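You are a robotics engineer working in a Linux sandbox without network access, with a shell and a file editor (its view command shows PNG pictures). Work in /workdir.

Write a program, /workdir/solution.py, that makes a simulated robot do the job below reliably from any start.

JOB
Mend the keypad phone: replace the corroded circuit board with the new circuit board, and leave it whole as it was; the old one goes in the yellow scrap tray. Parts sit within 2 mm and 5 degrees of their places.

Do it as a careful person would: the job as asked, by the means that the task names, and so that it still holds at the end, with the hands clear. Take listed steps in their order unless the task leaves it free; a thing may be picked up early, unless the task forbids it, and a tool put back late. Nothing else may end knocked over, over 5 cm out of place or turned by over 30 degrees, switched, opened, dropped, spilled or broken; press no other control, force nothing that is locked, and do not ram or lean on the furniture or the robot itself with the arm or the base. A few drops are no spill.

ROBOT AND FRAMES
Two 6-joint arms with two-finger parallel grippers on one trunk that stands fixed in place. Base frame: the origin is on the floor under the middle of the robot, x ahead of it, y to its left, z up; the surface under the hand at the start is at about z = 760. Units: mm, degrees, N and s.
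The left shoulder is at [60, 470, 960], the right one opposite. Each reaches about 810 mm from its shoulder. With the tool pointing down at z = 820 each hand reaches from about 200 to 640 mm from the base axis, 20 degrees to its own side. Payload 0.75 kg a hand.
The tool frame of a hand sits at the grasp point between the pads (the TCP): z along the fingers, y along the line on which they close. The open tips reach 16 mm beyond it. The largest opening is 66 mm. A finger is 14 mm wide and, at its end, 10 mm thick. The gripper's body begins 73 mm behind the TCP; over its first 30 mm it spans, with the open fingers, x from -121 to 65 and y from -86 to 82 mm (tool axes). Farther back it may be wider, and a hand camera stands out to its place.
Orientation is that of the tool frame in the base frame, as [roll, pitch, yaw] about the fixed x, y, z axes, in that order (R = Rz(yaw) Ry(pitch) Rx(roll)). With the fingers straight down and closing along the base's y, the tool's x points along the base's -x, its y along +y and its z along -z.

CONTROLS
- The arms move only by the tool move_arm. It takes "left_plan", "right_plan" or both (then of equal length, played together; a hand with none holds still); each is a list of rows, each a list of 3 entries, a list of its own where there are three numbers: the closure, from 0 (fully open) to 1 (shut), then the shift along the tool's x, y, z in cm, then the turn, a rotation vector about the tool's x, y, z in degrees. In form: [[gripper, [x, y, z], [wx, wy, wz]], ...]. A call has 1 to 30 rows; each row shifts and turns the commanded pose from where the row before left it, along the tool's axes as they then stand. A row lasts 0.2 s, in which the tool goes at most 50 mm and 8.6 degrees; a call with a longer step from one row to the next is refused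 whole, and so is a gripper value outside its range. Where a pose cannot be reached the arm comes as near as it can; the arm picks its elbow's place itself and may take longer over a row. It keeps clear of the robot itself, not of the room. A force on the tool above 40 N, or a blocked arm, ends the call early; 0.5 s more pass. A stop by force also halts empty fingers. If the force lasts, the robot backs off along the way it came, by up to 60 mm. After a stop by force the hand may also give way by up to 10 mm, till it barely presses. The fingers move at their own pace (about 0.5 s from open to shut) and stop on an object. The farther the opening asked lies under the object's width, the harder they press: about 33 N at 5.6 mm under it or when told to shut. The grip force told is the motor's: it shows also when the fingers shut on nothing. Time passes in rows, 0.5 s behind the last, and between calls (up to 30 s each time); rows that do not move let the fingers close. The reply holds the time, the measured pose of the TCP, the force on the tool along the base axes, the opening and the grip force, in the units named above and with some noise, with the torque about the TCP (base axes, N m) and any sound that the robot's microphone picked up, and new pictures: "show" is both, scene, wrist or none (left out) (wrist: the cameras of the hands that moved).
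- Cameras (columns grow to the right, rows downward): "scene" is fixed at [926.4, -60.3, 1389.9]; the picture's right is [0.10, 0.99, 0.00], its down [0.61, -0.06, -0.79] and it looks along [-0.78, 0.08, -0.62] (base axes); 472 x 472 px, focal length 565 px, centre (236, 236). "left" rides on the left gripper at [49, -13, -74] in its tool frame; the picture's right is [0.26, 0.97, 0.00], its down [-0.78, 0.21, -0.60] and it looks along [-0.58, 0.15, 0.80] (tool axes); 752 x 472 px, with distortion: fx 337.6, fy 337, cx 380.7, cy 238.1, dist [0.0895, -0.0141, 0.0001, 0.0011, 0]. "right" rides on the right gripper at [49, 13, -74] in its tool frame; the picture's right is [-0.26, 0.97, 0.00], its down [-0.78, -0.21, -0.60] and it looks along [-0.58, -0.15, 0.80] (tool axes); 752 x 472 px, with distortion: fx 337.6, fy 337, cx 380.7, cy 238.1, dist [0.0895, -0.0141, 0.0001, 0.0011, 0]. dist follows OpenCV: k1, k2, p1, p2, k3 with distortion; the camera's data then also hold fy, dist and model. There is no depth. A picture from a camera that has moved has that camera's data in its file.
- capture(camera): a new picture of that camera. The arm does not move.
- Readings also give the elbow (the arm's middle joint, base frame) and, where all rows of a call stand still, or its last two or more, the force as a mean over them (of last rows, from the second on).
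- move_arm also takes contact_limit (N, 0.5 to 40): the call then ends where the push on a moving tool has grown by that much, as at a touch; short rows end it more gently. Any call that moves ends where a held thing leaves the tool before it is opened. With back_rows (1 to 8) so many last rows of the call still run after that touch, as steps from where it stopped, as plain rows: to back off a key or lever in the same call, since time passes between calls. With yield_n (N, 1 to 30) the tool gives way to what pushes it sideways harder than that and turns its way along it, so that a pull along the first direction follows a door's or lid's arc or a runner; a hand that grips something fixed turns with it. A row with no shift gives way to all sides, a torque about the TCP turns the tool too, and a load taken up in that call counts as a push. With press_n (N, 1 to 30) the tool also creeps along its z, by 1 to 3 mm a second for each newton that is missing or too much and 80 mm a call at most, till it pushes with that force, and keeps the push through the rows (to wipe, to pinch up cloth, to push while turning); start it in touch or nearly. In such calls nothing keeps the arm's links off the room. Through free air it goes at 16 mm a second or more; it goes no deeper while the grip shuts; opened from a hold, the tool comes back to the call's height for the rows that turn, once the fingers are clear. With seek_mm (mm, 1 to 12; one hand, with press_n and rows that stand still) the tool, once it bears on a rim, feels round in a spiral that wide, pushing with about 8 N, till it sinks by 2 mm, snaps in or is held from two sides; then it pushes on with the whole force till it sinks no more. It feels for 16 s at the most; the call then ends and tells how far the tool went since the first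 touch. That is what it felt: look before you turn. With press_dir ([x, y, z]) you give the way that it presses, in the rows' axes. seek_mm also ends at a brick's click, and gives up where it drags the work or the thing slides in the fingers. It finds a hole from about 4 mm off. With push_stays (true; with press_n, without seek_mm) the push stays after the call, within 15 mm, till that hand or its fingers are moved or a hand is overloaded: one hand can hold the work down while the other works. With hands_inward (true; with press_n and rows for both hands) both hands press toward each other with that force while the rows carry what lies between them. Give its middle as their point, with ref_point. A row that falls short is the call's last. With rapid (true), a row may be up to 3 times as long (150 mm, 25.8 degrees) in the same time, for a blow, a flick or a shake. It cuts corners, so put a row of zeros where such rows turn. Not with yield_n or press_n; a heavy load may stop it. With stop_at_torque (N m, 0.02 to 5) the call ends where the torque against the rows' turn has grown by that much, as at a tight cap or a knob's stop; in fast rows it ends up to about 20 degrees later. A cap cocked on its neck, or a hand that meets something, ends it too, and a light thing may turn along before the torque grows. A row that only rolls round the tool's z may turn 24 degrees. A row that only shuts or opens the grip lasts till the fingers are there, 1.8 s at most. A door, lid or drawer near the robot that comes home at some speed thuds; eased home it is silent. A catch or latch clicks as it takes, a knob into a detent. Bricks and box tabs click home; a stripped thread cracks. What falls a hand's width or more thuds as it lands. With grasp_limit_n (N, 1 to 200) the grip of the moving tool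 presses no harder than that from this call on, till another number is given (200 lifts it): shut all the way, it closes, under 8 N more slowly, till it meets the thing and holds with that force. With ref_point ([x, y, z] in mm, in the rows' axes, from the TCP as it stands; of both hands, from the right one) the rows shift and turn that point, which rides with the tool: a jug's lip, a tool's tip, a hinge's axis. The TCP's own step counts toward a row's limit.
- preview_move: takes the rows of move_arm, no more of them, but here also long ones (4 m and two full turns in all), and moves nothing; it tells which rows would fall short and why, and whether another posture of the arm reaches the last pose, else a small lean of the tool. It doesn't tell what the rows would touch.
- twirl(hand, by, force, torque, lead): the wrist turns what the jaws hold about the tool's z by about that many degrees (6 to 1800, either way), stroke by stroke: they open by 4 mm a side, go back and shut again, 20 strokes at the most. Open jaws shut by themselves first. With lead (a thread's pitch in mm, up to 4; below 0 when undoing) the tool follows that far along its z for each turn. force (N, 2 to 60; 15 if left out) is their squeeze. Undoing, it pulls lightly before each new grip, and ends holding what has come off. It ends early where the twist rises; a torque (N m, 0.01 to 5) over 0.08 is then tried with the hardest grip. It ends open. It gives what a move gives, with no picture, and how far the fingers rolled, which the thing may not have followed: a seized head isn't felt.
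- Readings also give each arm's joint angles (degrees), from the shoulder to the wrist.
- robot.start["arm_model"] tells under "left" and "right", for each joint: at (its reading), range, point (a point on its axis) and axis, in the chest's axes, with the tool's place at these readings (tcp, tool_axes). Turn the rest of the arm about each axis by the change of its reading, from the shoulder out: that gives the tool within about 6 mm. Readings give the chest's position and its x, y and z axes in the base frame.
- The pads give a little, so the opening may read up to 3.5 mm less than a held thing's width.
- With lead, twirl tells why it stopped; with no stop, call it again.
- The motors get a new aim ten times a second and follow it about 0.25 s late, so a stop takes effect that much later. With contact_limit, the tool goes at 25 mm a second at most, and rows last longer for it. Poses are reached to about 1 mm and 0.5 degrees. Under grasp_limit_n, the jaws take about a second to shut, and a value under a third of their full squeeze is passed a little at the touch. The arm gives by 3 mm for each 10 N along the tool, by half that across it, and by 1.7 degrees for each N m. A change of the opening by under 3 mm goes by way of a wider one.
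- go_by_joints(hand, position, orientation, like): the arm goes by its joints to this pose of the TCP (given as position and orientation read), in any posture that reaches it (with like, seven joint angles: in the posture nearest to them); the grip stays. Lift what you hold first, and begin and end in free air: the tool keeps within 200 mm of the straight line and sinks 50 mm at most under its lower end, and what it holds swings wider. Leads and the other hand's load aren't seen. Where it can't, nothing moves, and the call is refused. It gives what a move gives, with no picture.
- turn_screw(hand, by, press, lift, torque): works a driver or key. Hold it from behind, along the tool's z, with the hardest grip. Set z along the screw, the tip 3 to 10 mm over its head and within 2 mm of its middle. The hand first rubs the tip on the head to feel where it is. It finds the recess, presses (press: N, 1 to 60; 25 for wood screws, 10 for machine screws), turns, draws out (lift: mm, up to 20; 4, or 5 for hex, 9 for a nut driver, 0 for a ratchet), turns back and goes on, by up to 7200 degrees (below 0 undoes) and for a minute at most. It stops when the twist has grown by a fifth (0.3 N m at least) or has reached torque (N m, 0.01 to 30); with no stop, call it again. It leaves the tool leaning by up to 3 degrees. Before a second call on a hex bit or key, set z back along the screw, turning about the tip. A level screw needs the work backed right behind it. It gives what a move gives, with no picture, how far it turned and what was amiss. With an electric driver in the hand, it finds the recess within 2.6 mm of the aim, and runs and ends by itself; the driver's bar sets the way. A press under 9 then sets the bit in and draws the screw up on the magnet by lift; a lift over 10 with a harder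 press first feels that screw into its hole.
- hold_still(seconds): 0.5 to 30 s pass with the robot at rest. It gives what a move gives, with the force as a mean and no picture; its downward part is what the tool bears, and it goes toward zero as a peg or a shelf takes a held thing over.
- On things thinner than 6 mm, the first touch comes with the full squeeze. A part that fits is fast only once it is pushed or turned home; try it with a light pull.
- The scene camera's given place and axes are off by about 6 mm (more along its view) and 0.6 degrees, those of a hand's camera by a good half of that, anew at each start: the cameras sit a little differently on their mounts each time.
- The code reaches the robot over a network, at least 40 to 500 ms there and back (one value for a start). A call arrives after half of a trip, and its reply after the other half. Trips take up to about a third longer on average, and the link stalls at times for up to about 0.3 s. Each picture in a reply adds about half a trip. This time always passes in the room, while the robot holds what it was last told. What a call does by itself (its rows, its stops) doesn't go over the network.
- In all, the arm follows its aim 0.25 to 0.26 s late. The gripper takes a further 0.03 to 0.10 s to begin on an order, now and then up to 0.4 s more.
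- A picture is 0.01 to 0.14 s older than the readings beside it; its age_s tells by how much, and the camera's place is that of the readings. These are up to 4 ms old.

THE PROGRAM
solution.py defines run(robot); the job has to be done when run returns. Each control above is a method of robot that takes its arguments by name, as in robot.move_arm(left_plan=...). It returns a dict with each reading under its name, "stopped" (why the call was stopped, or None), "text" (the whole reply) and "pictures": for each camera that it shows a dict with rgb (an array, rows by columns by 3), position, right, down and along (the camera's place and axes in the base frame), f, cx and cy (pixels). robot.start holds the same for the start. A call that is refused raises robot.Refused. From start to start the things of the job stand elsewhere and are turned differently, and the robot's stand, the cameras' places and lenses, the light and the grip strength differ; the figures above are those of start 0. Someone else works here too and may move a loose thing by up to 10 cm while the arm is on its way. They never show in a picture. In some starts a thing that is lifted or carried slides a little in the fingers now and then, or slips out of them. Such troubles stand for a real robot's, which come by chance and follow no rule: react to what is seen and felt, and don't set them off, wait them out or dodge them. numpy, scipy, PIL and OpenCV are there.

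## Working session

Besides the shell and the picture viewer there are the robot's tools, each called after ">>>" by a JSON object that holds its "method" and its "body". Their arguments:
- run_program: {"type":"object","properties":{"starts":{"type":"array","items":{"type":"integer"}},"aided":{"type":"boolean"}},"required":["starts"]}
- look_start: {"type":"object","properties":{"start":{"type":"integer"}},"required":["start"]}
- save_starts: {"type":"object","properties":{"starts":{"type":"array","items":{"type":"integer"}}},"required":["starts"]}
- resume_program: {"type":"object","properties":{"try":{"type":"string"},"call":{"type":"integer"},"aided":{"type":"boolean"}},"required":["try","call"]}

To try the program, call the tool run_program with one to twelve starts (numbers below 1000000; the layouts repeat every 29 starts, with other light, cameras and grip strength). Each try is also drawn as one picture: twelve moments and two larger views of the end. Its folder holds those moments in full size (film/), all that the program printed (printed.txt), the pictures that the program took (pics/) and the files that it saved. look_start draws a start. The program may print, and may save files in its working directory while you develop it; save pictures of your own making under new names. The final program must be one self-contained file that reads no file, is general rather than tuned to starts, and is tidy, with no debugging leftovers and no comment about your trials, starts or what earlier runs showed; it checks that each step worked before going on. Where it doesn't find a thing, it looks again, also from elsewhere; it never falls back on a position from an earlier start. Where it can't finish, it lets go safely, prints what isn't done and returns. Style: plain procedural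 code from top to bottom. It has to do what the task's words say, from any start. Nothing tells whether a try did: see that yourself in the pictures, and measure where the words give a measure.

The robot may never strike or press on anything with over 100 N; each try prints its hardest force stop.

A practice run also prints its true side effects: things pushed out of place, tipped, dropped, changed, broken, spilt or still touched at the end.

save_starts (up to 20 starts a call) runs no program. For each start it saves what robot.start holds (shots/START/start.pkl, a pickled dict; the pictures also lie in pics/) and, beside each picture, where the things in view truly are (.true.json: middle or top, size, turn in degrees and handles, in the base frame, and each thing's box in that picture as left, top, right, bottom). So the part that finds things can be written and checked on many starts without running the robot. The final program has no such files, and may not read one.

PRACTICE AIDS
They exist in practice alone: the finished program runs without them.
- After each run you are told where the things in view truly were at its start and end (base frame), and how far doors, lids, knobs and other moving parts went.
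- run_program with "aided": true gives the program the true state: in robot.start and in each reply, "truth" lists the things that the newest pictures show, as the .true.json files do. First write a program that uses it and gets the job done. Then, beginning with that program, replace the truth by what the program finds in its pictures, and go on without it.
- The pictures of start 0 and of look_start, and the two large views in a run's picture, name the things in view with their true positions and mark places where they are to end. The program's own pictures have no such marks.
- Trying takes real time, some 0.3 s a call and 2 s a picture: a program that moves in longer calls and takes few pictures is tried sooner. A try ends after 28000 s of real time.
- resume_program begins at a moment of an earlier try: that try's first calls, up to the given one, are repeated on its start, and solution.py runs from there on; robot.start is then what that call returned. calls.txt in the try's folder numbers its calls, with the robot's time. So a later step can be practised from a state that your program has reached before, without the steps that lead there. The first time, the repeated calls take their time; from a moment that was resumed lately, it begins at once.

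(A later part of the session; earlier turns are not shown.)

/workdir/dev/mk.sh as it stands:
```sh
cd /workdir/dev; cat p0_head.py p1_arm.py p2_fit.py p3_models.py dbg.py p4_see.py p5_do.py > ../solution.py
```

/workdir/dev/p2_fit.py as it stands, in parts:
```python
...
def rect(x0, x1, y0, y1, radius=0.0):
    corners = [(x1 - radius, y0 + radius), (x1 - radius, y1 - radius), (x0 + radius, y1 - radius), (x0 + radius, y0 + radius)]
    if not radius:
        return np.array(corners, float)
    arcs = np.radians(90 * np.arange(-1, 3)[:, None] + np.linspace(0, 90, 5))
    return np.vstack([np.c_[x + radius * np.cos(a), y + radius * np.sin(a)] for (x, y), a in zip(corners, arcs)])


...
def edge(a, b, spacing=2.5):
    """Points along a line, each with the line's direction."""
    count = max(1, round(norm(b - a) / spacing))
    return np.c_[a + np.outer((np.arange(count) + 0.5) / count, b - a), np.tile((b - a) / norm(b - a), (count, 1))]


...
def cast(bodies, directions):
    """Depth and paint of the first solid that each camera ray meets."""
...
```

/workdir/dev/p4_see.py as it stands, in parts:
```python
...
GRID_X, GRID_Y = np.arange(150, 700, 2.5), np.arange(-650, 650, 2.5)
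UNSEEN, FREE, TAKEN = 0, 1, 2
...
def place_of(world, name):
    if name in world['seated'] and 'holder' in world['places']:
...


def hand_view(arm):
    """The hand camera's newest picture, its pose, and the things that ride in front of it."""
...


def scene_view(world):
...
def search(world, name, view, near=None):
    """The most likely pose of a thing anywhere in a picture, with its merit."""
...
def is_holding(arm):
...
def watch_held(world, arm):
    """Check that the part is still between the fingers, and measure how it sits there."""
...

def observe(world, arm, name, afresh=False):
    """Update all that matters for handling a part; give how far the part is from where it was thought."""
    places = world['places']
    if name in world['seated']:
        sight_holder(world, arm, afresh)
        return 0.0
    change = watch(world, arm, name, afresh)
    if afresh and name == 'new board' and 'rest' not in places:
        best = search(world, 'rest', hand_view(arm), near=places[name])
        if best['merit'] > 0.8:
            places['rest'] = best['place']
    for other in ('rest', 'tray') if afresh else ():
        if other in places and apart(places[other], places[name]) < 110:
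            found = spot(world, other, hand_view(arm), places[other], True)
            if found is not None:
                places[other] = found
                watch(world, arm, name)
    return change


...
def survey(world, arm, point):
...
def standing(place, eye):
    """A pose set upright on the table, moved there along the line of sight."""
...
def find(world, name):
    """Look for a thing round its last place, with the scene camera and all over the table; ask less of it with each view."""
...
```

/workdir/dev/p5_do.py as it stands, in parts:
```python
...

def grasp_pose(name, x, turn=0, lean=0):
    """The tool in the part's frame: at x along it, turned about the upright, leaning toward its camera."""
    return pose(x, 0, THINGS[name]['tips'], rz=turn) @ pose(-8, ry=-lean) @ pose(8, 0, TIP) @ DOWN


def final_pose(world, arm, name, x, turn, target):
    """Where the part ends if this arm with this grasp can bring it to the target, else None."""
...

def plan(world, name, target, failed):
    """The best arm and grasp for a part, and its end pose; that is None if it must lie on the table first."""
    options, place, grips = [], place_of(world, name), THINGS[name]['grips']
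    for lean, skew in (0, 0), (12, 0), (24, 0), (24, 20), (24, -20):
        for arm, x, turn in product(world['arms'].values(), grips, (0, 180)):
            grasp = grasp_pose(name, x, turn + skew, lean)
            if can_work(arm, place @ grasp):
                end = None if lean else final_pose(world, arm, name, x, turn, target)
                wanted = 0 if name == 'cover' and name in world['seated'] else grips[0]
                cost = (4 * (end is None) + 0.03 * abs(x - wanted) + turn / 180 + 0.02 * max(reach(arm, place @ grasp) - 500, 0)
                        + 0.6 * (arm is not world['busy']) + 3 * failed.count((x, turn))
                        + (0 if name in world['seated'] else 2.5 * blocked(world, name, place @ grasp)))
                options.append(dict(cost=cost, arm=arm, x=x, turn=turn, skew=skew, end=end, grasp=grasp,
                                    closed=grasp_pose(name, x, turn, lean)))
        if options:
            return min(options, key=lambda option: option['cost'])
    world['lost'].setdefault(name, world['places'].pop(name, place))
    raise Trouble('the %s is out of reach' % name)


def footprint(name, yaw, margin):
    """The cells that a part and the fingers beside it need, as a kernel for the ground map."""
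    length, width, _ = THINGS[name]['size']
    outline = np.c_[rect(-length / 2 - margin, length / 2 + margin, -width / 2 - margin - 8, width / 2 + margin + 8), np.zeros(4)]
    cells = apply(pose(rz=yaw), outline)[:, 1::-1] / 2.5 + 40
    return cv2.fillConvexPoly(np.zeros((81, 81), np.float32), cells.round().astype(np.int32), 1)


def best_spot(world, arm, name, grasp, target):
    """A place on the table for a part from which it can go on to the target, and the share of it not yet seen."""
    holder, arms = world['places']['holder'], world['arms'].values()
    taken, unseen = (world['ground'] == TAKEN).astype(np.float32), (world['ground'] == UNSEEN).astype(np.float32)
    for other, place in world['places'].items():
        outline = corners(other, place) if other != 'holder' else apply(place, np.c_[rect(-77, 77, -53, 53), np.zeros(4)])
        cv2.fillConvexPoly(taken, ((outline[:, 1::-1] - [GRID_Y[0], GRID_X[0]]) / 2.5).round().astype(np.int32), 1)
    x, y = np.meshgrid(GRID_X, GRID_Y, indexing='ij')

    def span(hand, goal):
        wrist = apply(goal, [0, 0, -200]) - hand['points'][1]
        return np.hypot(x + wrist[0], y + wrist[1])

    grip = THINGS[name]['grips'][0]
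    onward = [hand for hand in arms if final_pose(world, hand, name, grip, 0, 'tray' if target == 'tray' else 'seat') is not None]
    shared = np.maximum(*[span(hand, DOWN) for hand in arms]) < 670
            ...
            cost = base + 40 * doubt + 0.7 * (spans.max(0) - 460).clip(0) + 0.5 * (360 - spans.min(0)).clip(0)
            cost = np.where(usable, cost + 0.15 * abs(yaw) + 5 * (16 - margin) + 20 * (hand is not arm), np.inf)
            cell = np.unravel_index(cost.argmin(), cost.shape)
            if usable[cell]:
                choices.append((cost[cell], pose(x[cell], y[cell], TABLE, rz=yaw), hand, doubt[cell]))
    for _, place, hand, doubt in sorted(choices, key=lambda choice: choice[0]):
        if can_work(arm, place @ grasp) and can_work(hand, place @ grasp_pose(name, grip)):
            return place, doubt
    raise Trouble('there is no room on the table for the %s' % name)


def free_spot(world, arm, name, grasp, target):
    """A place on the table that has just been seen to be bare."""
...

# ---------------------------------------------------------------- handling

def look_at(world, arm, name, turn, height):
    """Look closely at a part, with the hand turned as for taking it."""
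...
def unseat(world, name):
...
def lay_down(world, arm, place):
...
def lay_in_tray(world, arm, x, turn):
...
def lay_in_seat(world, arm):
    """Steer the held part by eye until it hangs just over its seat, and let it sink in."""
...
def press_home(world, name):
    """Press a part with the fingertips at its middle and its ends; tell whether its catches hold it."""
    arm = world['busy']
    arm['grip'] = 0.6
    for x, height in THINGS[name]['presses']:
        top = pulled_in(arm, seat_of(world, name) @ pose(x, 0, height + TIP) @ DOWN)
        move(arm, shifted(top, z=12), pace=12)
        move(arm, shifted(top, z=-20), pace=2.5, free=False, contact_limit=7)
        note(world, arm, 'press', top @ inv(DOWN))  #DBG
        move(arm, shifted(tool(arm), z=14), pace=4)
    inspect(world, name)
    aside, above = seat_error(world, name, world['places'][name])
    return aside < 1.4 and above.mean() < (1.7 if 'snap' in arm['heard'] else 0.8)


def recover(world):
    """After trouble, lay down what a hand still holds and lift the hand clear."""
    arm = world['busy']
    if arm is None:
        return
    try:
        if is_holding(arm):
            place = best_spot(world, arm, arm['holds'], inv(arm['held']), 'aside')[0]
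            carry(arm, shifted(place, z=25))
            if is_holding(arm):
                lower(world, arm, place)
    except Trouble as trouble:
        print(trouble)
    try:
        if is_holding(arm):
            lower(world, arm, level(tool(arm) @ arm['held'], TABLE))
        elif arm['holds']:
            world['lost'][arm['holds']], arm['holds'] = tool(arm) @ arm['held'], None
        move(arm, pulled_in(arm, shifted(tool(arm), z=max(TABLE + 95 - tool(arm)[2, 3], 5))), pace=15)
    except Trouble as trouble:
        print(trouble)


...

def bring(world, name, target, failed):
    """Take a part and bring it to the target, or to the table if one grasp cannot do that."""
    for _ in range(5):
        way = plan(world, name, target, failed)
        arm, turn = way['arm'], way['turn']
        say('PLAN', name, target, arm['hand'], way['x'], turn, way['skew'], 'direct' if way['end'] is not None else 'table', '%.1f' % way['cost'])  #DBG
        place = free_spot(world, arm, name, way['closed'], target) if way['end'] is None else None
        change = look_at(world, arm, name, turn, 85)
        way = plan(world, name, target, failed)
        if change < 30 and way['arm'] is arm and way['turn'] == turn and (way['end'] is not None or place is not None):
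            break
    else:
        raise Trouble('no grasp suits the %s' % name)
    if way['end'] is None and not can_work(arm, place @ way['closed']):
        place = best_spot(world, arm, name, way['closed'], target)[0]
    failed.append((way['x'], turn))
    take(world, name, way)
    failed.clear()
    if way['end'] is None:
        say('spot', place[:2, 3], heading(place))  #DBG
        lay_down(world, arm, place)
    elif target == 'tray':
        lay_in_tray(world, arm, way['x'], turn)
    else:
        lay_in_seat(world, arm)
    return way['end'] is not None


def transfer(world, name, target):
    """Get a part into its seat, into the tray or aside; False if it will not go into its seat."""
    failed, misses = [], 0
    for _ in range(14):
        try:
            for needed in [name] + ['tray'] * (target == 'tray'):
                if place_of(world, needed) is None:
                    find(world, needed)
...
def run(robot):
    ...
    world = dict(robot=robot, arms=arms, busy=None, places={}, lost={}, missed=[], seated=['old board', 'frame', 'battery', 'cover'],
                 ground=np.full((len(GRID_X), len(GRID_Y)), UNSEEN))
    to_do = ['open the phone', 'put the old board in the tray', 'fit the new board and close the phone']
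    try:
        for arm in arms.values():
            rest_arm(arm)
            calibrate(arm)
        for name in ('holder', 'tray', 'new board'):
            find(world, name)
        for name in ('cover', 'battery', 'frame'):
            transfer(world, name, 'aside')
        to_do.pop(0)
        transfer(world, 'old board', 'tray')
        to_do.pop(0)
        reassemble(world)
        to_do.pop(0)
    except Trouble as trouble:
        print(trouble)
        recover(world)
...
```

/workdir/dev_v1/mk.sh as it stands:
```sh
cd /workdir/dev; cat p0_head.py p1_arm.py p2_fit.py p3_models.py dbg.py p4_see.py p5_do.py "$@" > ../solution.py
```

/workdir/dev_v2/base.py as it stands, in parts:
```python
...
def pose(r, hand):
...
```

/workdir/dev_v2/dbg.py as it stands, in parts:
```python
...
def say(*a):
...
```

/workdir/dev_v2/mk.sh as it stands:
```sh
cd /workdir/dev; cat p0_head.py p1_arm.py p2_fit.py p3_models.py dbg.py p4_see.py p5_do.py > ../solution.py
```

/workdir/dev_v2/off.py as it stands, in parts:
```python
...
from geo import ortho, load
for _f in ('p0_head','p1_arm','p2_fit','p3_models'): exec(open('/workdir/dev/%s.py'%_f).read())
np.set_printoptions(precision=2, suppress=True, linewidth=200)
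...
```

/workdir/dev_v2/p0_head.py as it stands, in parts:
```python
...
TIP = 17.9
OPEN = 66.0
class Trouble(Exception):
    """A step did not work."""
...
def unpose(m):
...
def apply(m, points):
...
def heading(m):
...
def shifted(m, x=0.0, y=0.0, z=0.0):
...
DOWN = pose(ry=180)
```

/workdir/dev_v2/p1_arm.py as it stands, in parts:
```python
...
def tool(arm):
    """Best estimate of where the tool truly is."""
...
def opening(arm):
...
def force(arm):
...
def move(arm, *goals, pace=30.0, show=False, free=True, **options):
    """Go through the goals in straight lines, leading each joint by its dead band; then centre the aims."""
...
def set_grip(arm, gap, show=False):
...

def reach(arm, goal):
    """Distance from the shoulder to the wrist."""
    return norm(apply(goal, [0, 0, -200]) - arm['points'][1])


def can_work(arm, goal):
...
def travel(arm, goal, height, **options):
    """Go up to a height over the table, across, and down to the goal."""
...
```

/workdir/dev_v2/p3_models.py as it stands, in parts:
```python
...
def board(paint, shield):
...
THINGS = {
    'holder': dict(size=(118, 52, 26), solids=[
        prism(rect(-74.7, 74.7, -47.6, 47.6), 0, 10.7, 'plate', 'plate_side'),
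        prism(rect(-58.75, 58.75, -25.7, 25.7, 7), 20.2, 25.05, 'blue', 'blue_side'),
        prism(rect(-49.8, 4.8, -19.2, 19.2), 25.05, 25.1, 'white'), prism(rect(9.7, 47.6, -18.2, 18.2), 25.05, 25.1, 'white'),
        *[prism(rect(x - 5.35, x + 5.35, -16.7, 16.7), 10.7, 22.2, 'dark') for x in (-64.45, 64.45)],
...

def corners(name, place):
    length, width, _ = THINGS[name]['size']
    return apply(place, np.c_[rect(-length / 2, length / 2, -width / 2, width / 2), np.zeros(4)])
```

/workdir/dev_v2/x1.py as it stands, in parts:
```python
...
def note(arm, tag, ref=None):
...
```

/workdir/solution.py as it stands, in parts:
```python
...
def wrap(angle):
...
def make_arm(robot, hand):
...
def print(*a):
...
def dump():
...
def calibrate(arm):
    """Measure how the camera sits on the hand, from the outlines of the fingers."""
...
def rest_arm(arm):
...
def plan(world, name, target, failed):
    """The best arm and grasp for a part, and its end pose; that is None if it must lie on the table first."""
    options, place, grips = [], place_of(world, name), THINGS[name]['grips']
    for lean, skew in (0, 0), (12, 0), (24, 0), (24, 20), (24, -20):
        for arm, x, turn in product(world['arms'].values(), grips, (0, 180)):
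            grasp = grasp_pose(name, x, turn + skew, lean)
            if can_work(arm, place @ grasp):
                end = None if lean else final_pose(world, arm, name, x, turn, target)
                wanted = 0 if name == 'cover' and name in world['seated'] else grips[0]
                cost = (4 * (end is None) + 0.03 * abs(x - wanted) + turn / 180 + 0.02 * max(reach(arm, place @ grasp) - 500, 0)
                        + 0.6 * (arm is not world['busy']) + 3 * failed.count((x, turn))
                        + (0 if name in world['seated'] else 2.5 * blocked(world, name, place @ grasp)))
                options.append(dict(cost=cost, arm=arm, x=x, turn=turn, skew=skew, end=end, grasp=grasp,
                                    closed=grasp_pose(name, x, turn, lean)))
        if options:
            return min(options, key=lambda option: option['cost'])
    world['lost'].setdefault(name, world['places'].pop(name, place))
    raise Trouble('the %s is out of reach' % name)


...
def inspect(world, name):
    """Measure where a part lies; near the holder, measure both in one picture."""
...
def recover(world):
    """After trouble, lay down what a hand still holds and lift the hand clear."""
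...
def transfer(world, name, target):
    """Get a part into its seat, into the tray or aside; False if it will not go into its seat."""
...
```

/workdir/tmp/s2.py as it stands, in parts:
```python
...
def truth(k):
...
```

```bash
cd /workdir; cat > tmp/sub.py <<'E'
def sub(path, old, new):
    s=open(path).read(); assert s.count(old)==1, (s.count(old), old); open(path,'w').write(s.replace(old,new))
def redef(path, name, new):
    import re
    s=open(path).read(); i=s.index('def %s('%name); m=re.search(r'\n\n\n(?=\S)',s[i:]); j=i+m.start() if m else len(s.rstrip())
    open(path,'w').write(s[:i]+new.strip('\n')+s[j:])
P0,P1,P2,P3,P4,P5=['/workdir/dev/%s.py'%n for n in ('p0_head','p1_arm','p2_fit','p3_models','p4_see','p5_do')]
E
python - <<'E'
exec(open('/workdir/tmp/sub.py').read())
redef(P5,'grasp_pose','''
def grasp_pose(name, x, turn=0):
    """The tool in the part's frame: at x along it, turned about the upright."""
    return pose(x, 0, THINGS[name]['tips'] + TIP, rz=turn) @ DOWN
''')
redef(P5,'blocked','''
def inside(world, name, other, margin=0):
    """Whether the middle of a thing lies within the outline of another."""
    if other not in world['places']:
        return False
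    middle = (inv(world['places'][other]) @ place_of(world, name))[:2, 3]
    return (np.abs(middle) < np.array(THINGS[other]['size'][:2]) / 2 + margin).all()


def blocked(world, name, goal):
    """How far over a loose part's foot the fingertips would stay because the fingers meet another thing."""
    if name in world['seated'] or inside(world, name, 'tray') or inside(world, name, 'holder'):
        return 0.0
    half = THINGS[name]['gap'] / 2
    points = np.array([[x, side * (half + y + 0.44 * up), 500 + TIP - up]
                       for x in (-4 - 0.3 * 10, 3, 11) for y in (-2, 3) for up in (0, 5, 10, 15, 20) for side in (-1, 1)])
    eye = goal @ pose(z=-500)
    others = [other for other in THINGS if other != name and place_of(world, other) is not None]
    depth = cast([(THINGS[other]['solids'], inv(eye) @ place_of(world, other)) for other in others], points / points[:, 2:])[0]
    return max(0.0, (points[:, 2] - depth).max() + THINGS[name]['tips'])
'''.replace("-4 - 0.3 * 10","-5"))
redef(P5,'plan','''
def plan(world, name, target, failed):
    """The best arm and grasp for a part, or None; its end pose is None if the part must lie on the table first."""
    options, place, grips = [], place_of(world, name), THINGS[name]['grips']
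    for arm, x, turn in product(world['arms'].values(), grips, (0, 180)):
        grasp = grasp_pose(name, x, turn)
        if can_work(arm, place @ grasp):
            end, short = final_pose(world, arm, name, x, turn, target), blocked(world, name, place @ grasp)
            cost = (4 * (end is None) + 0.03 * abs(x - grips[0]) + turn / 180 + 0.02 * max(reach(arm, place @ grasp) - 500, 0)
                    + 0.6 * (arm is not world['busy']) + 3 * failed.count((x, turn)) + 2.5 * max(short - 1.5, 0))
            options.append(dict(cost=cost, arm=arm, x=x, turn=turn, end=end, grasp=grasp, short=short))
    return min(options, key=lambda option: option['cost'], default=None)


def cells(points):
    """Columns and rows of points in the ground map."""
    return ((points[:, 1::-1] - [GRID_Y[0], GRID_X[0]]) / 2.5).round().astype(np.int32)


def obstacles(world, but=None):
    """The cells of the ground map that are not bare, leaving out one part."""
    taken = (world['ground'] == TAKEN).astype(np.uint8)
    if but is not None:
        cv2.fillConvexPoly(taken, cells(corners(but, world['places'][but], 8)), 0)
    for other, place in world['places'].items():
        if other != but:
            cv2.fillConvexPoly(taken, cells(corners(other, place, 22 * (other == 'holder'))), 1)
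    return taken
''')
sub(P3,"""def corners(name, place):
    length, width, _ = THINGS[name]['size']
    return apply(place, np.c_[rect(-length / 2, length / 2, -width / 2, width / 2), np.zeros(4)])""",
"""def corners(name, place, margin=0):
    x, y = np.array(THINGS[name]['size'][:2]) / 2 + margin
    return apply(place, np.c_[rect(-x, x, -y, y), np.zeros(4)])""")
sub(P5,"""    taken, unseen = (world['ground'] == TAKEN).astype(np.float32), (world['ground'] == UNSEEN).astype(np.float32)
    for other, place in world['places'].items():
        outline = corners(other, place) if other != 'holder' else apply(place, np.c_[rect(-77, 77, -53, 53), np.zeros(4)])
        cv2.fillConvexPoly(taken, ((outline[:, 1::-1] - [GRID_Y[0], GRID_X[0]]) / 2.5).round().astype(np.int32), 1)
""","""    taken, unseen = obstacles(world).astype(np.float32), (world['ground'] == UNSEEN).astype(np.float32)
""")
sub(P5,"""    raise Trouble('there is no room""","""    world['ground'][:] = UNSEEN
    raise Trouble('there is no room""")
sub(P5,"""# ---------------------------------------------------------------- handling
""","""def slide_way(world, arm, name):
    \"\"\"The level shift that brings a part past nothing to a roomy place within the arm's reach.\"\"\"
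    place, room = world['places'][name], 2.5 * cv2.distanceTransform(1 - obstacles(world, but=name), cv2.DIST_L2, 3)
    ends = corners(name, place)
    outline = np.vstack([edge(a, b, 8)[:, :3] for a, b in zip(ends, np.roll(ends, 1, 0))])
    options = []
    for angle in np.radians(np.arange(0, 360, 15)):
        clearances = []
        for length in range(0, 160, 5):
            shift = length * np.array([np.cos(angle), np.sin(angle), 0])
            columns, rows = cells(outline + shift).clip(0, np.array(room.shape[::-1]) - 1).T
            clearances.append(room[rows, columns].clip(0, 8).mean())
            if clearances[-1] < max(clearances) - 0.3:
                break
            span = reach(arm, shifted(place, *shift) @ grasp_pose(name, 0))
            cost = 0.3 * length + 4 * max(25 - room[rows, columns].min(), 0) + 2 * max(span - 550, 300 - span, 0)
            options += [(cost, shift)] * (length >= 25)
    if not options:
        raise Trouble('the %s is hemmed in' % name)
    return min(options, key=lambda option: option[0])[1]


# ---------------------------------------------------------------- handling
""")
redef(P5,'take','''
def touch_pose(world, arm, name):
    """The tool with its fingertips on the middle of a part, leaning outward as far as its reach needs."""
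    x, y, z = apply(world['places'][name], [0, 0, THINGS[name]['size'][2]])
    outward = np.degrees(np.arctan2(y - arm['points'][1, 1], x - arm['points'][1, 0]))
    for lean in range(0, 40, 4):
        goal = pose(x, y, z, rz=outward) @ pose(ry=-lean) @ pose(8, 0, TIP) @ DOWN
        if can_work(arm, goal):
            return goal
    raise Trouble('the %s is out of reach' % name)


def slide(world, name):
    """Draw a part along the table under the fingertips, to where it can be gripped."""
    point = world['places'][name][:2, 3]
    arm = min(world['arms'].values(), key=lambda hand: norm(point - hand['points'][1, :2]))
    survey(world, arm, point)
    observe(world, arm, name, afresh=True)
    travel(arm, shifted(touch_pose(world, arm, name), z=35), 95, show=True)
    observe(world, arm, name, afresh=True)
    shift, top = slide_way(world, arm, name), touch_pose(world, arm, name)
    note(world, arm, 'touch', extra='%s shift %s' % (unpose(world['places'][name]), shift))  #DBG
    arm['grip'] = 0.7
    move(arm, shifted(top, z=12), pace=8)
    touch_down(arm, top, 4)
    note(world, arm, 'touch', top @ inv(DOWN))  #DBG
    start = shifted(tool(arm), z=-4)
    move(arm, start, shifted(start, *shift), pace=4, free=False)
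    note(world, arm, 'slid', shifted(top, *shift) @ inv(DOWN))  #DBG
    move(arm, shifted(tool(arm), z=25), pace=8)
    world['places'][name] = shifted(world['places'][name], *shift)


def take(world, name, way):
    """Bring the fingers down round a part by eye, grip it and lift it."""
    thing, arm, grasp = THINGS[name], way['arm'], way['grasp']
    room, clear = (thing['gap'] - thing['size'][1]) / 2, thing['size'][2] - thing['tips'] + 3
    arm['grip'], height, patience, bumps = 1 - thing['gap'] / OPEN, clear + 15, 0.0, 0
    for _ in range(16):
        move(arm, place_of(world, name) @ pose(z=height) @ grasp, pace=20 if height > clear else 6, show=True)
        if observe(world, arm, name) > 12:
            raise Trouble('the %s has moved' % name)
        along, aside, deep, *turns = unpose(inv(place_of(world, name) @ grasp) @ tool(arm))
        note(world, arm, 'take%.0f' % height, place_of(world, name) @ grasp @ inv(DOWN))  #DBG
        lined_up = abs(along) < 3 and norm(turns) < 2.5
        if force(arm)[2] > 8 and deep < -2.5 - height:
            height, bumps = clear + 15, bumps + 1
            if bumps > 1:
                raise Trouble('something is in the way of the fingers beside the %s' % name)
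        elif height > clear:
            height = clear if room < 4 or abs(aside) > 2.5 else 0
        elif height > 0:
            height = 0 if lined_up and abs(aside) < room - 2 + patience else clear
        elif lined_up and abs(aside) < 1.8 and -1.5 - patience < deep < 2.2:
            break
        elif abs(aside) > room - 0.8 and deep < -1.5:
            height = clear
        patience += 0.15
    else:
        raise Trouble('the fingers do not get round the %s' % name)
    set_grip(arm, 0)
    unseat(world, name)
    arm['holds'], arm['held'] = name, inv(tool(arm)) @ world['places'].pop(name)
    note(world, arm, 'grip')  #DBG
    if not is_holding(arm):
        raise Trouble('the fingers missed the %s' % name)
    move(arm, shifted(tool(arm), z=16), pace=3, show=True)
    watch_held(world, arm)
    note(world, arm, 'lift', extra=unpose(inv(grasp @ arm['held'])))  #DBG
''')
sub(P1,"def reach(arm, goal):",'''def touch_down(arm, goal, push):
    """Go straight down onto something that is expected at the goal; a stop far above it is no touch."""
    for _ in range(3):
        move(arm, shifted(goal, z=-16), pace=2.5, free=False, contact_limit=push)
        if tool(arm)[2, 3] < goal[2, 3] + 4:
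            return


def reach(arm, goal):''')
sub(P5,"""        move(arm, shifted(top, z=-20), pace=2.5, free=False, contact_limit=7)
""","""        touch_down(arm, top, 7)
""")
sub(P5,"""        elif arm['holds']:
            world['lost'][arm['holds']], arm['holds'] = tool(arm) @ arm['held'], None
""","""        elif arm['holds']:
            world['lost'][arm['holds']], arm['holds'] = tool(arm) @ arm['held'], None
            set_grip(arm, min(opening(arm) + 8, OPEN))
""")
redef(P5,'bring','''
def bring(world, name, target, failed):
    """Take a part and bring it to the target, or to the table if one grasp cannot do that."""
    for _ in range(6):
        way = plan(world, name, target, failed)
        if way is not None:
            arm, turn = way['arm'], way['turn']
            say('PLAN', name, target, arm['hand'], way['x'], turn, 'direct' if way['end'] is not None else 'table', '%.1f short %.1f' % (way['cost'], way['short']))  #DBG
            place = free_spot(world, arm, name, way['grasp'], target) if way['end'] is None else None
            change = look_at(world, arm, name, turn, 85)
            way = plan(world, name, target, failed)
        on_table = name not in world['seated'] and not inside(world, name, 'tray') and not inside(world, name, 'holder')
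        if on_table and (way is None or way['short'] > 5 or len(failed) > 2):
            slide(world, name)
            failed.clear()
        elif way is None:
            raise Trouble('the %s is out of reach' % name)
        elif change < 30 and way['arm'] is arm and way['turn'] == turn and (way['end'] is not None or place is not None):
            break
    else:
        raise Trouble('no grasp suits the %s' % name)
    if way['end'] is None and not can_work(arm, place @ way['grasp']):
        place = best_spot(world, arm, name, way['grasp'], target)[0]
    failed.append((way['x'], turn))
    take(world, name, way)
    failed.clear()
    if way['end'] is None:
        say('spot', place[:2, 3], heading(place))  #DBG
        lay_down(world, arm, place)
    elif target == 'tray':
        lay_in_tray(world, arm, way['x'], turn)
    else:
        lay_in_seat(world, arm)
    return way['end'] is not None
''')
sub(P4,"""    if afresh and name == 'new board' and 'rest' not in places:
        best = search(world, 'rest', hand_view(arm), near=places[name])
        if best['merit'] > 0.8:
            places['rest'] = best['place']
""","""    if afresh and name == 'new board':
        look_for_rest(world, hand_view(arm))
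""")
sub(P4,"def observe(world",'''def look_for_rest(world, view):
    """Note the rest if a picture shows it by the new board."""
    if 'rest' not in world['places']:
        best = search(world, 'rest', view, near=world['places']['new board'])
        if best['merit'] > 0.85:
            world['places']['rest'] = standing(best['place'], view[1])


def observe(world''')
sub(P5,"""            find(world, name)
        for name in ('cover'""","""            find(world, name)
        look_for_rest(world, scene_view(world))
        for name in ('cover'""")
E
grep -n "grips=" dev/p3_models.py | cut -c1-140; cat dev/e13.py | head -30
```

```text
9:    return dict(size=(108, 42, 5), seat=pose(0, 0, 26), grips=(-20, -12, 12, 20, 28), tips=-1.0, gap=48, solids=solids)
21:    'cover': dict(size=(119, 53, 8), seat=pose(0, 0, 34), grips=(-18, 0, 18), tips=2.4, gap=64,
24:    'battery': dict(size=(62, 40, 7.5), seat=pose(-16.6, 0, 34), grips=(0,), tips=2.2, gap=50, solids=[
26:    'frame': dict(size=(118, 52, 8), seat=pose(0, 0, 26), grips=(-18, 0, 18), tips=2.6, gap=63,

def press(world, arm, name, tries):
    home = world['places']['holder'] @ THINGS[name]['seat']
    world['seated'].remove(name); world['places'][name] = home
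    for x, limit in tries:
        top = home @ pose(x, 0, 8.2 + TIP) @ DOWN
        arm['grip'] = 0.6
        move(arm, shifted(top, z=10), show=True); watch(world, arm, name); note(world, arm, 'over', top @ inv(DOWN), extra=unpose(inv(home) @ world['places'][name]))
        r = move(arm, shifted(top, z=-22), pace=2.5, free=False, contact_limit=limit, show=True); watch(world, arm, name)
        note(world, arm, 'press', top @ inv(DOWN), extra=unpose(inv(home) @ world['places'][name]))
        move(arm, shifted(tool(arm), z=15), pace=4, show=True)
        arm['grip'] = 0.05
        has_arrived(world, arm, name, 'seat')
    del world['places'][name]; world['seated'].append(name)

def run(robot):
    S = pickle.load(open('/workdir/tmp/state.pkl', 'rb'))
    arms = {hand: make_arm(robot, hand) for hand in ('left', 'right')}
    arm = arms['left']
    arm.update(mount=S['mount'], offset=S['offset'], aim=S['aim'])
    world = dict(robot=robot, arms=arms, busy=arm, places=S['places'], lost={}, seated=S['seated'], ground=np.full((len(GRID_X), len(GRID_Y)), UNSEEN))
    try:
        transfer(world, 'frame', 'seat')
        press(world, arm, 'frame', ((-5, 5), (-5, 10), (-5, 16)))
        transfer(world, 'battery', 'seat')
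        transfer(world, 'cover', 'seat')
        press(world, arm, 'cover', ((0, 5), (0, 10), (0, 16)))
    except Trouble as t:
        print(t)
    finally:
```

```bash
cd /workdir; python - <<'E'
exec(open('/workdir/tmp/sub.py').read())
sub(P5,"""            cost = (4 * (end is None) + 0.03 * abs(x - grips[0])""","""            wanted = 0 if name == 'cover' and name in world['seated'] else grips[0]
            cost = (4 * (end is None) + 0.03 * abs(x - wanted)""")
E
cat > dev/e14.py <<'E'


def run(robot):
    arms = {hand: make_arm(robot, hand) for hand in ('left', 'right')}
    world = dict(robot=robot, arms=arms, busy=None, places={}, lost={}, missed=[], seated=['old board', 'frame', 'battery', 'cover'],
                 ground=np.full((len(GRID_X), len(GRID_Y)), UNSEEN))
    global slide_way
    real = slide_way
    def trial(name, shift=None):
        global slide_way
        slide_way = real if shift is None else (lambda *a: np.array(shift, float))
        try:
            slide(world, name)
            p = world['places'][name].copy()
            inspect(world, name)
            say('RESULT', name, unpose(world['places'][name]), 'err', (world['places'][name] - p)[:3, 3], wrap(heading(world['places'][name]) - heading(p)))
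        except Trouble as t:
            print(t); recover(world)
            if name not in world['places']: find(world, name)
    try:
        for arm in arms.values():
            rest_arm(arm)
            calibrate(arm)
        for name in ('holder', 'tray', 'new board'):
            find(world, name)
        look_for_rest(world, scene_view(world))
        trial('new board', (75, -20, 0))
        trial('new board')
        for name in ('cover', 'battery', 'frame'):
            transfer(world, name, 'aside')
            trial(name)
    except Trouble as t:
        print(t)
    except Exception:
        import traceback; print(traceback.format_exc()[-600:])
    dump()
E
sh dev/mk.sh; cat dev/e14.py >> solution.py; python -c "import solution"; python - <<'E'
exec(open('/workdir/tmp/s2.py').read().split("if __name__")[0])
for k in range(29):
    T=truth(k); b=T['new circuit board']; r=T.get('board rest'); print(k,T['keypad phone holder']['centre'][:2],b['centre'][:2],b['yaw'],b['tilt'],r and r['centre'][:2], end=' | ' if k%2==0 else '\n')
E
```

```text
0 [350.0, -50.0] [463.0, 187.0] 151.0 3 [431.0, 101.0] | 1 [350.0, 50.0] [396.0, 181.0] -37.0 8 [327.0, 171.0]
2 [350.0, 50.0] [318.0, 139.0] -88.0 0 [350.0, 195.0] | 3 [350.0, 50.0] [366.0, 192.0] 136.0 10 [409.0, 217.0]
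4 [350.0, 50.0] [444.0, 224.0] -42.0 7 [443.0, 170.0] | 5 [450.0, -50.0] [472.0, 174.0] 139.0 7 [425.0, 102.0]
6 [450.0, -50.0] [532.0, 204.0] -91.0 0 [450.0, 95.0] | 7 [350.0, 50.0] [344.0, 179.0] 91.0 5 [436.0, 218.0]
8 [350.0, 50.0] [358.0, 191.0] 53.0 8 [424.0, 179.0] | 9 [450.0, -50.0] [375.0, 188.0] 92.0 0 [450.0, 95.0]
10 [350.0, 50.0] [375.0, 186.0] -149.0 0 [440.0, 202.0] | 11 [450.0, 50.0] [490.0, 194.0] -80.0 7 [570.0, 224.0]
12 [350.0, 50.0] [398.0, 184.0] -126.0 10 [354.0, 213.0] | 13 [350.0, 0.0] [460.0, 101.0] -97.0 0 [430.0, 106.0]
14 [450.0, -50.0] [374.0, 153.0] -62.0 0 [450.0, 95.0] | 15 [400.0, 50.0] [485.0, 156.0] -84.0 3 [389.0, 184.0]
16 [450.0, 50.0] [436.0, 197.0] 12.0 15 [492.0, 196.0] | 17 [450.0, -50.0] [426.0, 156.0] -83.0 16 [505.0, 123.0]
18 [350.0, 50.0] [413.0, 207.0] 85.0 18 [370.0, 245.0] | 19 [450.0, 50.0] [524.0, 162.0] -73.0 6 [430.0, 183.0]
20 [450.0, -50.0] [462.0, 180.0] 19.0 9 [525.0, 133.0] | 21 [450.0, -50.0] [397.0, 169.0] -161.0 2 [450.0, 95.0]
22 [450.0, -50.0] [453.0, 107.0] -142.0 10 [481.0, 134.0] | 23 [450.0, -50.0] [451.0, 209.0] 109.0 0 [450.0, 95.0]
24 [350.0, 50.0] [442.0, 239.0] 90.0 5 [432.0, 191.0] | 25 [400.0, 50.0] [385.0, 235.0] 27.0 7 [447.0, 185.0]
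26 [350.0, 0.0] [435.0, 167.0] -146.0 6 [350.0, 145.0] | 27 [350.0, 0.0] [449.0, 185.0] 140.0 6 [426.0, 130.0]
28 [350.0, -50.0] [333.0, 112.0] -141.0 19 [291.0, 95.0] | 
```

>>> {"method": "run_program", "body": {"starts": [6]}}

```text
start 6: the program ran to its end; ended at 280 s after 84 calls; force stops 0; side effects: none; picture: runs/029_start6/film.png
truly, at the start (base frame, mm): new circuit board middle [532.0, 204.0, 763.0], turned -91.0 degrees; inner frame middle [450.0, -50.0, 792.0], turned -90.0 degrees; blue back cover middle [450.0, -50.0, 798.0], turned -90.0 degrees; yellow scrap tray top [450.0, -215.0, 764.0], turned -90.0 degrees; yellow scrap tray middle [450.0, -215.0, 771.0], turned -90.0 degrees; board rest middle [450.0, 95.0, 765.0], turned -90.0 degrees; keypad phone holder middle [450.0, -50.0, 774.0], turned -90.0 degrees; charging plug middle [523.0, -380.0, 763.0], turned -90.0 degrees; charging cable middle [491.0, -463.0, 763.0]; phone with a flat battery middle [650.0, -310.0, 764.0], turned 90.0 degrees; spare battery middle [665.0, -240.0, 763.0], turned -90.0 degrees; spare battery middle [665.0, -175.0, 763.0], turned -90.0 degrees; spare battery middle [665.0, -110.0, 763.0], turned -90.0 degrees
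truly, at the end (base frame, mm): new circuit board middle [553.0, 214.0, 763.0], turned -91.0 degrees; keypad phone battery middle [342.0, -159.0, 764.0], turned -30.0 degrees; inner frame middle [554.0, -434.0, 765.0], turned -89.0 degrees; blue back cover middle [432.0, -315.0, 765.0], turned -89.0 degrees; corroded circuit board middle [450.0, -50.0, 789.0], turned -90.0 degrees; yellow scrap tray top [450.0, -215.0, 764.0], turned -90.0 degrees; charging cable middle [491.0, -463.0, 763.0]; charging plug middle [523.0, -380.0, 763.0], turned -90.0 degrees; phone with a flat battery middle [650.0, -310.0, 764.0], turned 90.0 degrees; bench charger middle [590.0, -610.0, 777.0], turned -90.0 degrees; warming plate key middle [710.0, -540.0, 788.0], slid to -0.0 (shut 0.0, open 2.0); yellow scrap tray middle [450.0, -215.0, 771.0], turned -90.0 degrees; spare battery middle [665.0, -240.0, 763.0], turned -90.0 degrees; screen warming plate middle [780.0, -470.0, 797.0], turned -90.0 degrees; spare battery middle [665.0, -175.0, 763.0], turned -90.0 degrees; spare battery middle [665.0, -110.0, 763.0], turned -90.0 degrees
truly, parts that move: warming plate key slides from 0 (shut) to 2 (open) mm: -0 at the start, -0 to -0 on the way, -0 at the end
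the left hand cannot reach [605. 186. 778.]
```

```bash
cd /workdir; grep -n "touch\|slid\|RESULT\|!!!" runs/029_start6/trace.txt | cut -c1-190
```

```text
9:  3   58 l touch  [526.5 208.1 817.1  -0.2   0.  -29.1] F [ 0.  0. -1.] o 66.1   new 0.96/0.92 new 0.95/0.89 [523.1 212.8 760.4   2.6   0.   -1.2] shift [ 75. -20.   0.]
10:  4   64 l touch  [ 1.1 -2.6 -1.7 -0.3  0.   0.2] F [ 2. -2.  3.] o 20.3 stopped in row 9 (  
11:!!! the left hand cannot reach [605. 186. 778.]
13:  6   73 l touch  [528.5 211.3 814.7   0.   -0.2 -28.9] F [-2. -1. -1.] o 65.5   new 0.95/0.92 new 0.95/0.88 [523.5 213.8 760.7   2.5   0.1  -1.1] shift [21.7 12.5  0. ]
14:  7   79 l touch  [ 0.9 -0.2 -1.6 -0.1 -0.1  0.1] F [1. 0. 4.] o 19.8 stopped in row 8 (  
15:  8   83 l slid   [-0.7 -3.7 -1.9 -0.2  0.1 -0.1] F [-3.  2.  2.] o 19.7   
17:RESULT new board [543.  224.  758.6   1.   -0.   -1.3] err [-2.1 -2.3 -2.1] -0.2149462140972105
33: 22  150 r touch  [ 456.3 -299.5  833.     0.     0.1   23.1] F [1. 0. 0.] o 64.2   cov 0.94/0.92 tra 0.90/0.74 cov 0.94/0.92 cov 0.92/0.91 tra 0.80/0.65 cov 0.92/0.91 [ 449.1 -302.7  763
34: 23  156 r touch  [ 0.4  1.8 -3.2 -0.1  0.   0. ] F [1. 0. 3.] o 19.4 stopped in row 9 (  
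35: 24  159 r slid   [ 0.7 -0.5 -3.5 -0.1  0.   0.1] F [3. 2. 5.] o 19.4   
37:RESULT cover [ 436.5 -309.   763.6    0.     0.3   -0.1] err [11.6  0.1 -0.2] 0.13801688885592966
49: 35  205 r touch  [ 360.5 -128.7  826.3    0.     0.1   49. ] F [-1. -1. -1.] o 66.1   bat 0.88/0.95 bat 0.91/0.95 [ 355.2 -132.9  761.9   -1.3    0.7   59.8] shift [-12.5 -21.7   0. ]
50: 36  211 r touch  [ 1.6  0.2 -3.4  0.1 -0.4 -0.1] F [1. 0. 5.] o 20.0 stopped in row 9 (  
51: 37  214 r slid   [ 4.1  1.2 -2.7  0.  -1.3 -0.1] F [0. 2. 6.] o 19.9   
53:RESULT battery [ 342.4 -153.3  762.    -0.2    0.4   59.9] err [-0.3  1.2  0.1] 0.11273503982843636
66: 48  266 r touch  [ 541.7 -422.   831.8   -0.1    0.1    5.4] F [ 2. -1.  1.] o 66.0   fra 0.82/0.85 fra 0.76/0.86 [ 536.2 -426.2  762.3   -1.2    1.2   -0.2] shift [25.  0.  0.]
67: 49  272 r touch  [-0.3  1.   0.1 -0.1 -0.1  0. ] F [ 2. -1.  3.] o 19.9 stopped in row 9 (  
68: 50  275 r slid   [-1.5  1.9  0.6  0.   0.4  0.3] F [-4.  0.  1.] o 19.9   
70:RESULT frame [ 560.1 -426.4  761.8   -0.7   -0.4    0.4] err [-1.  -0.2 -0.5] 0.5552546505624036
```

```bash
cd /workdir; python - <<'E'
exec(open('/workdir/tmp/sub.py').read())
sub(P5,"start = shifted(tool(arm), z=-4)","start = shifted(tool(arm), z=-6)")
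s=open('/workdir/dev/e14.py').read()
i=s.index("        trial('new board', (75"); j=s.index("    except Trouble as t:\n        print(t)\n    except Exception")
s=s[:i]+"""        global touch_pose
        keep = touch_pose
        touch_pose = lambda *a: keep(*a) @ pose(-8, 0, -TIP) @ inv(pose(-8, 0, -TIP)) @ pose(8, 0, TIP) @ pose(ry=-24) @ pose(-8, 0, -TIP)
        trial('new board', (85, -35, 0))
        touch_pose = keep
        bring(world, 'new board', 'seat', [])
        inspect(world, 'new board')
"""+s[j:]
open('/workdir/dev/e14.py','w').write(s)
exec(open('/workdir/dev/p0_head.py').read())
TIP=17.9
a=pose(ry=-24)@pose(8,0,TIP)@DOWN
b=pose(8,0,TIP)@DOWN@pose(8,0,TIP)@pose(ry=-24)@pose(-8,0,-TIP)
print(np.abs(a-b).max(), a[:3,2])
E
sh dev/mk.sh; cat dev/e14.py >> solution.py
```

```text
2.1163626406917047e-16 [ 0.40673664  0.         -0.91354546]
```

>>> {"method": "run_program", "body": {"starts": [6]}}

```text
start 6: the program ran to its end; ended at 89 s after 25 calls; force stops 0; side effects: none; picture: runs/030_start6/film.png
truly, at the start (base frame, mm): new circuit board middle [532.0, 204.0, 763.0], turned -91.0 degrees; inner frame middle [450.0, -50.0, 792.0], turned -90.0 degrees; blue back cover middle [450.0, -50.0, 798.0], turned -90.0 degrees; yellow scrap tray top [450.0, -215.0, 764.0], turned -90.0 degrees; yellow scrap tray middle [450.0, -215.0, 771.0], turned -90.0 degrees; board rest middle [450.0, 95.0, 765.0], turned -90.0 degrees; keypad phone holder middle [450.0, -50.0, 774.0], turned -90.0 degrees; charging plug middle [523.0, -380.0, 763.0], turned -90.0 degrees; charging cable middle [491.0, -463.0, 763.0]; phone with a flat battery middle [650.0, -310.0, 764.0], turned 90.0 degrees; spare battery middle [665.0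, -240.0, 763.0], turned -90.0 degrees; spare battery middle [665.0, -175.0, 763.0], turned -90.0 degrees; spare battery middle [665.0, -110.0, 763.0], turned -90.0 degrees
truly, at the end (base frame, mm): new circuit board middle [616.0, 166.0, 763.0], turned -91.0 degrees; inner frame middle [450.0, -50.0, 792.0], turned -90.0 degrees; blue back cover middle [450.0, -50.0, 798.0], turned -90.0 degrees; yellow scrap tray top [450.0, -215.0, 764.0], turned -90.0 degrees; board rest middle [450.0, 95.0, 765.0], turned -90.0 degrees; finger cot box middle [790.0, 294.0, 778.0], turned -61.0 degrees; rubber band middle [834.0, 144.0, 761.0]; keypad phone holder middle [450.0, -50.0, 774.0], turned -90.0 degrees; spare battery middle [665.0, -110.0, 763.0], turned -90.0 degrees; pry card middle [896.0, 188.0, 761.0], turned -126.0 degrees; spare parts box middle [790.0, 408.0, 793.0], turned -90.0 degrees; small pry card middle [923.0, 165.0, 760.0], turned -115.0 degrees; yellow scrap tray middle [450.0, -215.0, 771.0], turned -90.0 degrees; needle bottle middle [927.0, 27.0, 770.0], turned -163.0 degrees; spare battery middle [665.0, -175.0, 763.0], turned -90.0 degrees; charging plug middle [523.0, -380.0, 763.0], turned -90.0 degrees
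the left hand cannot reach [699. 137. 782.]
```

```bash
cd /workdir; tail -n +8 runs/030_start6/trace.txt | cut -c1-200
```

```text
  2   55 l survey [ 487.7  236.7 1000.5   -0.5    0.1  -28.6] F [-1.  1. -1.] o 66.0   
  3   59 l touch  [519.5 211.9 820.5  -6.4 -23.4 -28.7] F [ 0.  0. -1.] o 66.0   new 0.95/0.93 new 0.94/0.91 [522.1 213.6 759.7   1.6  -0.7  -1. ] shift [ 85. -35.   0.]
  4   65 l touch  [ 1.7 -1.8 -2.1 -0.6 -0.6  0.1] F [-1.  0.  3.] o 20.5 stopped in row 9 (  
  5   72 l slid   [ 4.5 -3.5 -3.7 -0.5 -0.9  0. ] F [ 2. -1.  4.] o 20.3   
  6   77 l look   [-40.7   5.1  59.2  -0.9  -0.1   0.3] F [ 0. -1.  0.] o 48.2   new 0.94/0.88 new board moved 7 slope 0.9
RESULT new board [612.1 173.7 760.8   0.9  -0.1  -1.2] err [ 5.  -4.9  1.1] -0.26193333230727944
  7   81 l survey [533.8 216.9 995.3   0.1   0.5 -27.9] F [0. 0. 0.] o 66.0   
  8   84 l touch  [613.7 173.  820.7  -2.9 -11.7 -28.3] F [-5.  4.  0.] o 66.0   new 0.95/0.90 new 0.94/0.88 [612.1 175.4 761.2   1.2  -0.9  -1.2] shift [ 85. -35.   0.]
  9   89 l touch  [-0.5 -1.8  2.9 -0.2  0.5 -0.3] F [-2.  2.  0.] o 19.4 stopped in row 1 (  
!!! the left hand cannot reach [699. 137. 782.]
```

```bash
cd /workdir; python - <<'E'
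exec(open('/workdir/tmp/sub.py').read())
redef(P1,'touch_down','''
def touch_down(arm, goal, push):
    """Go straight down onto something that is expected at the goal, and on again after a stop in the air."""
    for _ in range(3):
        move(arm, shifted(goal, z=-16), pace=2.5, free=False, contact_limit=push)
        if force(arm)[2] > 2.5 or tool(arm)[2, 3] < goal[2, 3] - 1:
            return
''')
sub('/workdir/dev/e14.py',"        touch_pose = keep\n","        touch_pose = keep; slide_way = real\n")
E
sh dev/mk.sh; cat dev/e14.py >> solution.py
```

```text
(no output)
```

>>> {"method": "run_program", "body": {"starts": [6]}}

```text
start 6: the program ran to its end; ended at 159 s after 45 calls; force stops 0; side effects: none; picture: runs/031_start6/film.png
truly, at the start (base frame, mm): new circuit board middle [532.0, 204.0, 763.0], turned -91.0 degrees; inner frame middle [450.0, -50.0, 792.0], turned -90.0 degrees; blue back cover middle [450.0, -50.0, 798.0], turned -90.0 degrees; yellow scrap tray top [450.0, -215.0, 764.0], turned -90.0 degrees; yellow scrap tray middle [450.0, -215.0, 771.0], turned -90.0 degrees; board rest middle [450.0, 95.0, 765.0], turned -90.0 degrees; keypad phone holder middle [450.0, -50.0, 774.0], turned -90.0 degrees; charging plug middle [523.0, -380.0, 763.0], turned -90.0 degrees; charging cable middle [491.0, -463.0, 763.0]; phone with a flat battery middle [650.0, -310.0, 764.0], turned 90.0 degrees; spare battery middle [665.0, -240.0, 763.0], turned -90.0 degrees; spare battery middle [665.0, -175.0, 763.0], turned -90.0 degrees; spare battery middle [665.0, -110.0, 763.0], turned -90.0 degrees
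truly, at the end (base frame, mm): new circuit board middle [335.0, -25.0, 763.0], turned -179.0 degrees; inner frame middle [450.0, -50.0, 792.0], turned -90.0 degrees; blue back cover middle [450.0, -50.0, 798.0], turned -90.0 degrees; yellow scrap tray top [450.0, -215.0, 764.0], turned -90.0 degrees; keypad phone holder middle [450.0, -50.0, 774.0], turned -90.0 degrees; board rest middle [450.0, 95.0, 765.0], turned -90.0 degrees; yellow scrap tray middle [450.0, -215.0, 771.0], turned -90.0 degrees; spare battery middle [665.0, -110.0, 763.0], turned -90.0 degrees; charging plug middle [523.0, -380.0, 763.0], turned -90.0 degrees; charging cable middle [491.0, -463.0, 763.0]; spare battery middle [665.0, -175.0, 763.0], turned -90.0 degrees; spare battery middle [665.0, -240.0, 763.0], turned -90.0 degrees
truly, parts that move: short tweezers leg turns from 0 (shut) to 3 (open) degrees: -0 at the start, -0 to -0 on the way, -0 at the end
```

```bash
cd /workdir; tail -n +12 runs/031_start6/trace.txt | cut -c1-200; sh dev/mk.sh
```

```text
  6   77 l look   [-40.9   5.2  55.3  -0.9   0.2   0.3] F [-3.  2.  0.] o 48.4   new 0.94/0.89 new board moved 6 slope 1.1
RESULT new board [612.2 176.1 760.6   1.1  -0.1  -1.2] err [ 4.8 -3.6  1.1] -0.2503323510202904
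  7   80 l survey [ 533.   218.4 1001.7   -0.1   -0.1  -27.9] F [-4.  2. -2.] o 66.0   
  8   84 l touch  [612.8 176.5 812.1  -2.7 -11.1 -27.8] F [ 5. -2.  0.] o 66.0   new 0.95/0.89 new 0.95/0.89 [611.7 176.6 759.8   1.2  -0.8  -1.1] shift [-31.1 115.9   0. ]
  9   92 l touch  [-1.5 -0.9  2.   0.   0.5  0. ] F [ 5. -2.  1.] o 19.6 stopped in row 2 (  
 10  101 l slid   [-4.7 -1.2 -2.7 -0.1  0.5  0. ] F [ 4. -2.  0.] o 19.6   
PLAN new board seat left -20 0 table 4.6 short 0.0
 11  110 l survey [ 288.1   68.4 1000.1    0.9   -0.3  -60.5] F [-1.  0.  0.] o 66.0   
 12  116 l look   [-50.5  64.8  86.9  -0.5  -0.2   1.8] F [-2.  2.  0.] o 48.0   new 0.01/-0.10 new m1.11 0.89/0.91 new board moved 69 slope 0.4
PLAN new board seat left -20 0 table 5.4 short 0.0
 13  124 l survey [303.5  29.7 999.5   0.6  -0.2 -61. ] F [ 0. -2.  1.] o 66.0   
 14  129 l look   [-37.3  -0.3  80.7  -1.2   0.4  -0.6] F [ 0. -1.  0.] o 47.8   new 0.94/0.88 new board moved 5 slope 1.0
 15  132 l take24 [-1.8 -1.2 21.4  0.1  0.1  0.1] F [ 3. -2. -1.] o 47.8   new 0.90/0.90 
 16  134 l take9  [-0.9 -1.5  6.7  0.2  0.1  0.2] F [ 1. -1. -1.] o 47.8   new 0.87/0.89 
 17  136 l take9  [-1.7  0.   8.6  0.2  0.1  0.1] F [-4.  2. -1.] o 47.8   new 0.85/0.88 
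 18  139 l take0  [ 0.6  0.1  1.5 -0.2 -0.1 -0.1] F [1. 0. 0.] o 47.8   new 0.83/0.89 
 19  140 l grip   [579.  226.5 778.6   0.5  -0.1  -2.7] F [-1.  0.  2.] o 38.9   
 20  143 l lift   [579.6 225.9 794.1   0.3  -0.2  -2.7] F [ 0. -1.  0.] o 38.9   new 0.88/0.89 [ 0.5 -0.1  2.1  0.3  0.3  0.3]
spot [332.5 -20. ] -90.0
 21  153 l lower  [-1.2  1.   0.6  0.3  0.3 -0.2] F [0. 0. 2.] o 38.9 stopped in row 8 (  new 0.95/0.84 
 22  158 l look   [-35.4   0.6  55.    0.   -0.4   0.2] F [0. 0. 0.] o 48.1   new 0.95/0.90 new board moved 2 slope 0.8
```

```bash
cd /workdir; python - <<'E'
exec(open('/workdir/tmp/sub.py').read())
sub(P5,"start = shifted(tool(arm), z=-6)","start = shifted(top, z=min(tool(arm)[2, 3] - top[2, 3], 0) - 6)")
E
sh dev/mk.sh; python -c "import solution"; cat > tmp/sum.sh <<'E'
for d in /workdir/runs/$1_start*; do echo "== $(basename $d): $(grep -c . $d/trace.txt) lines"; grep -n "!!!\|touch\|slid" $d/trace.txt | cut -c1-${2:-110} | head -${3:-14}; done
E
```

```text
(no output)
```

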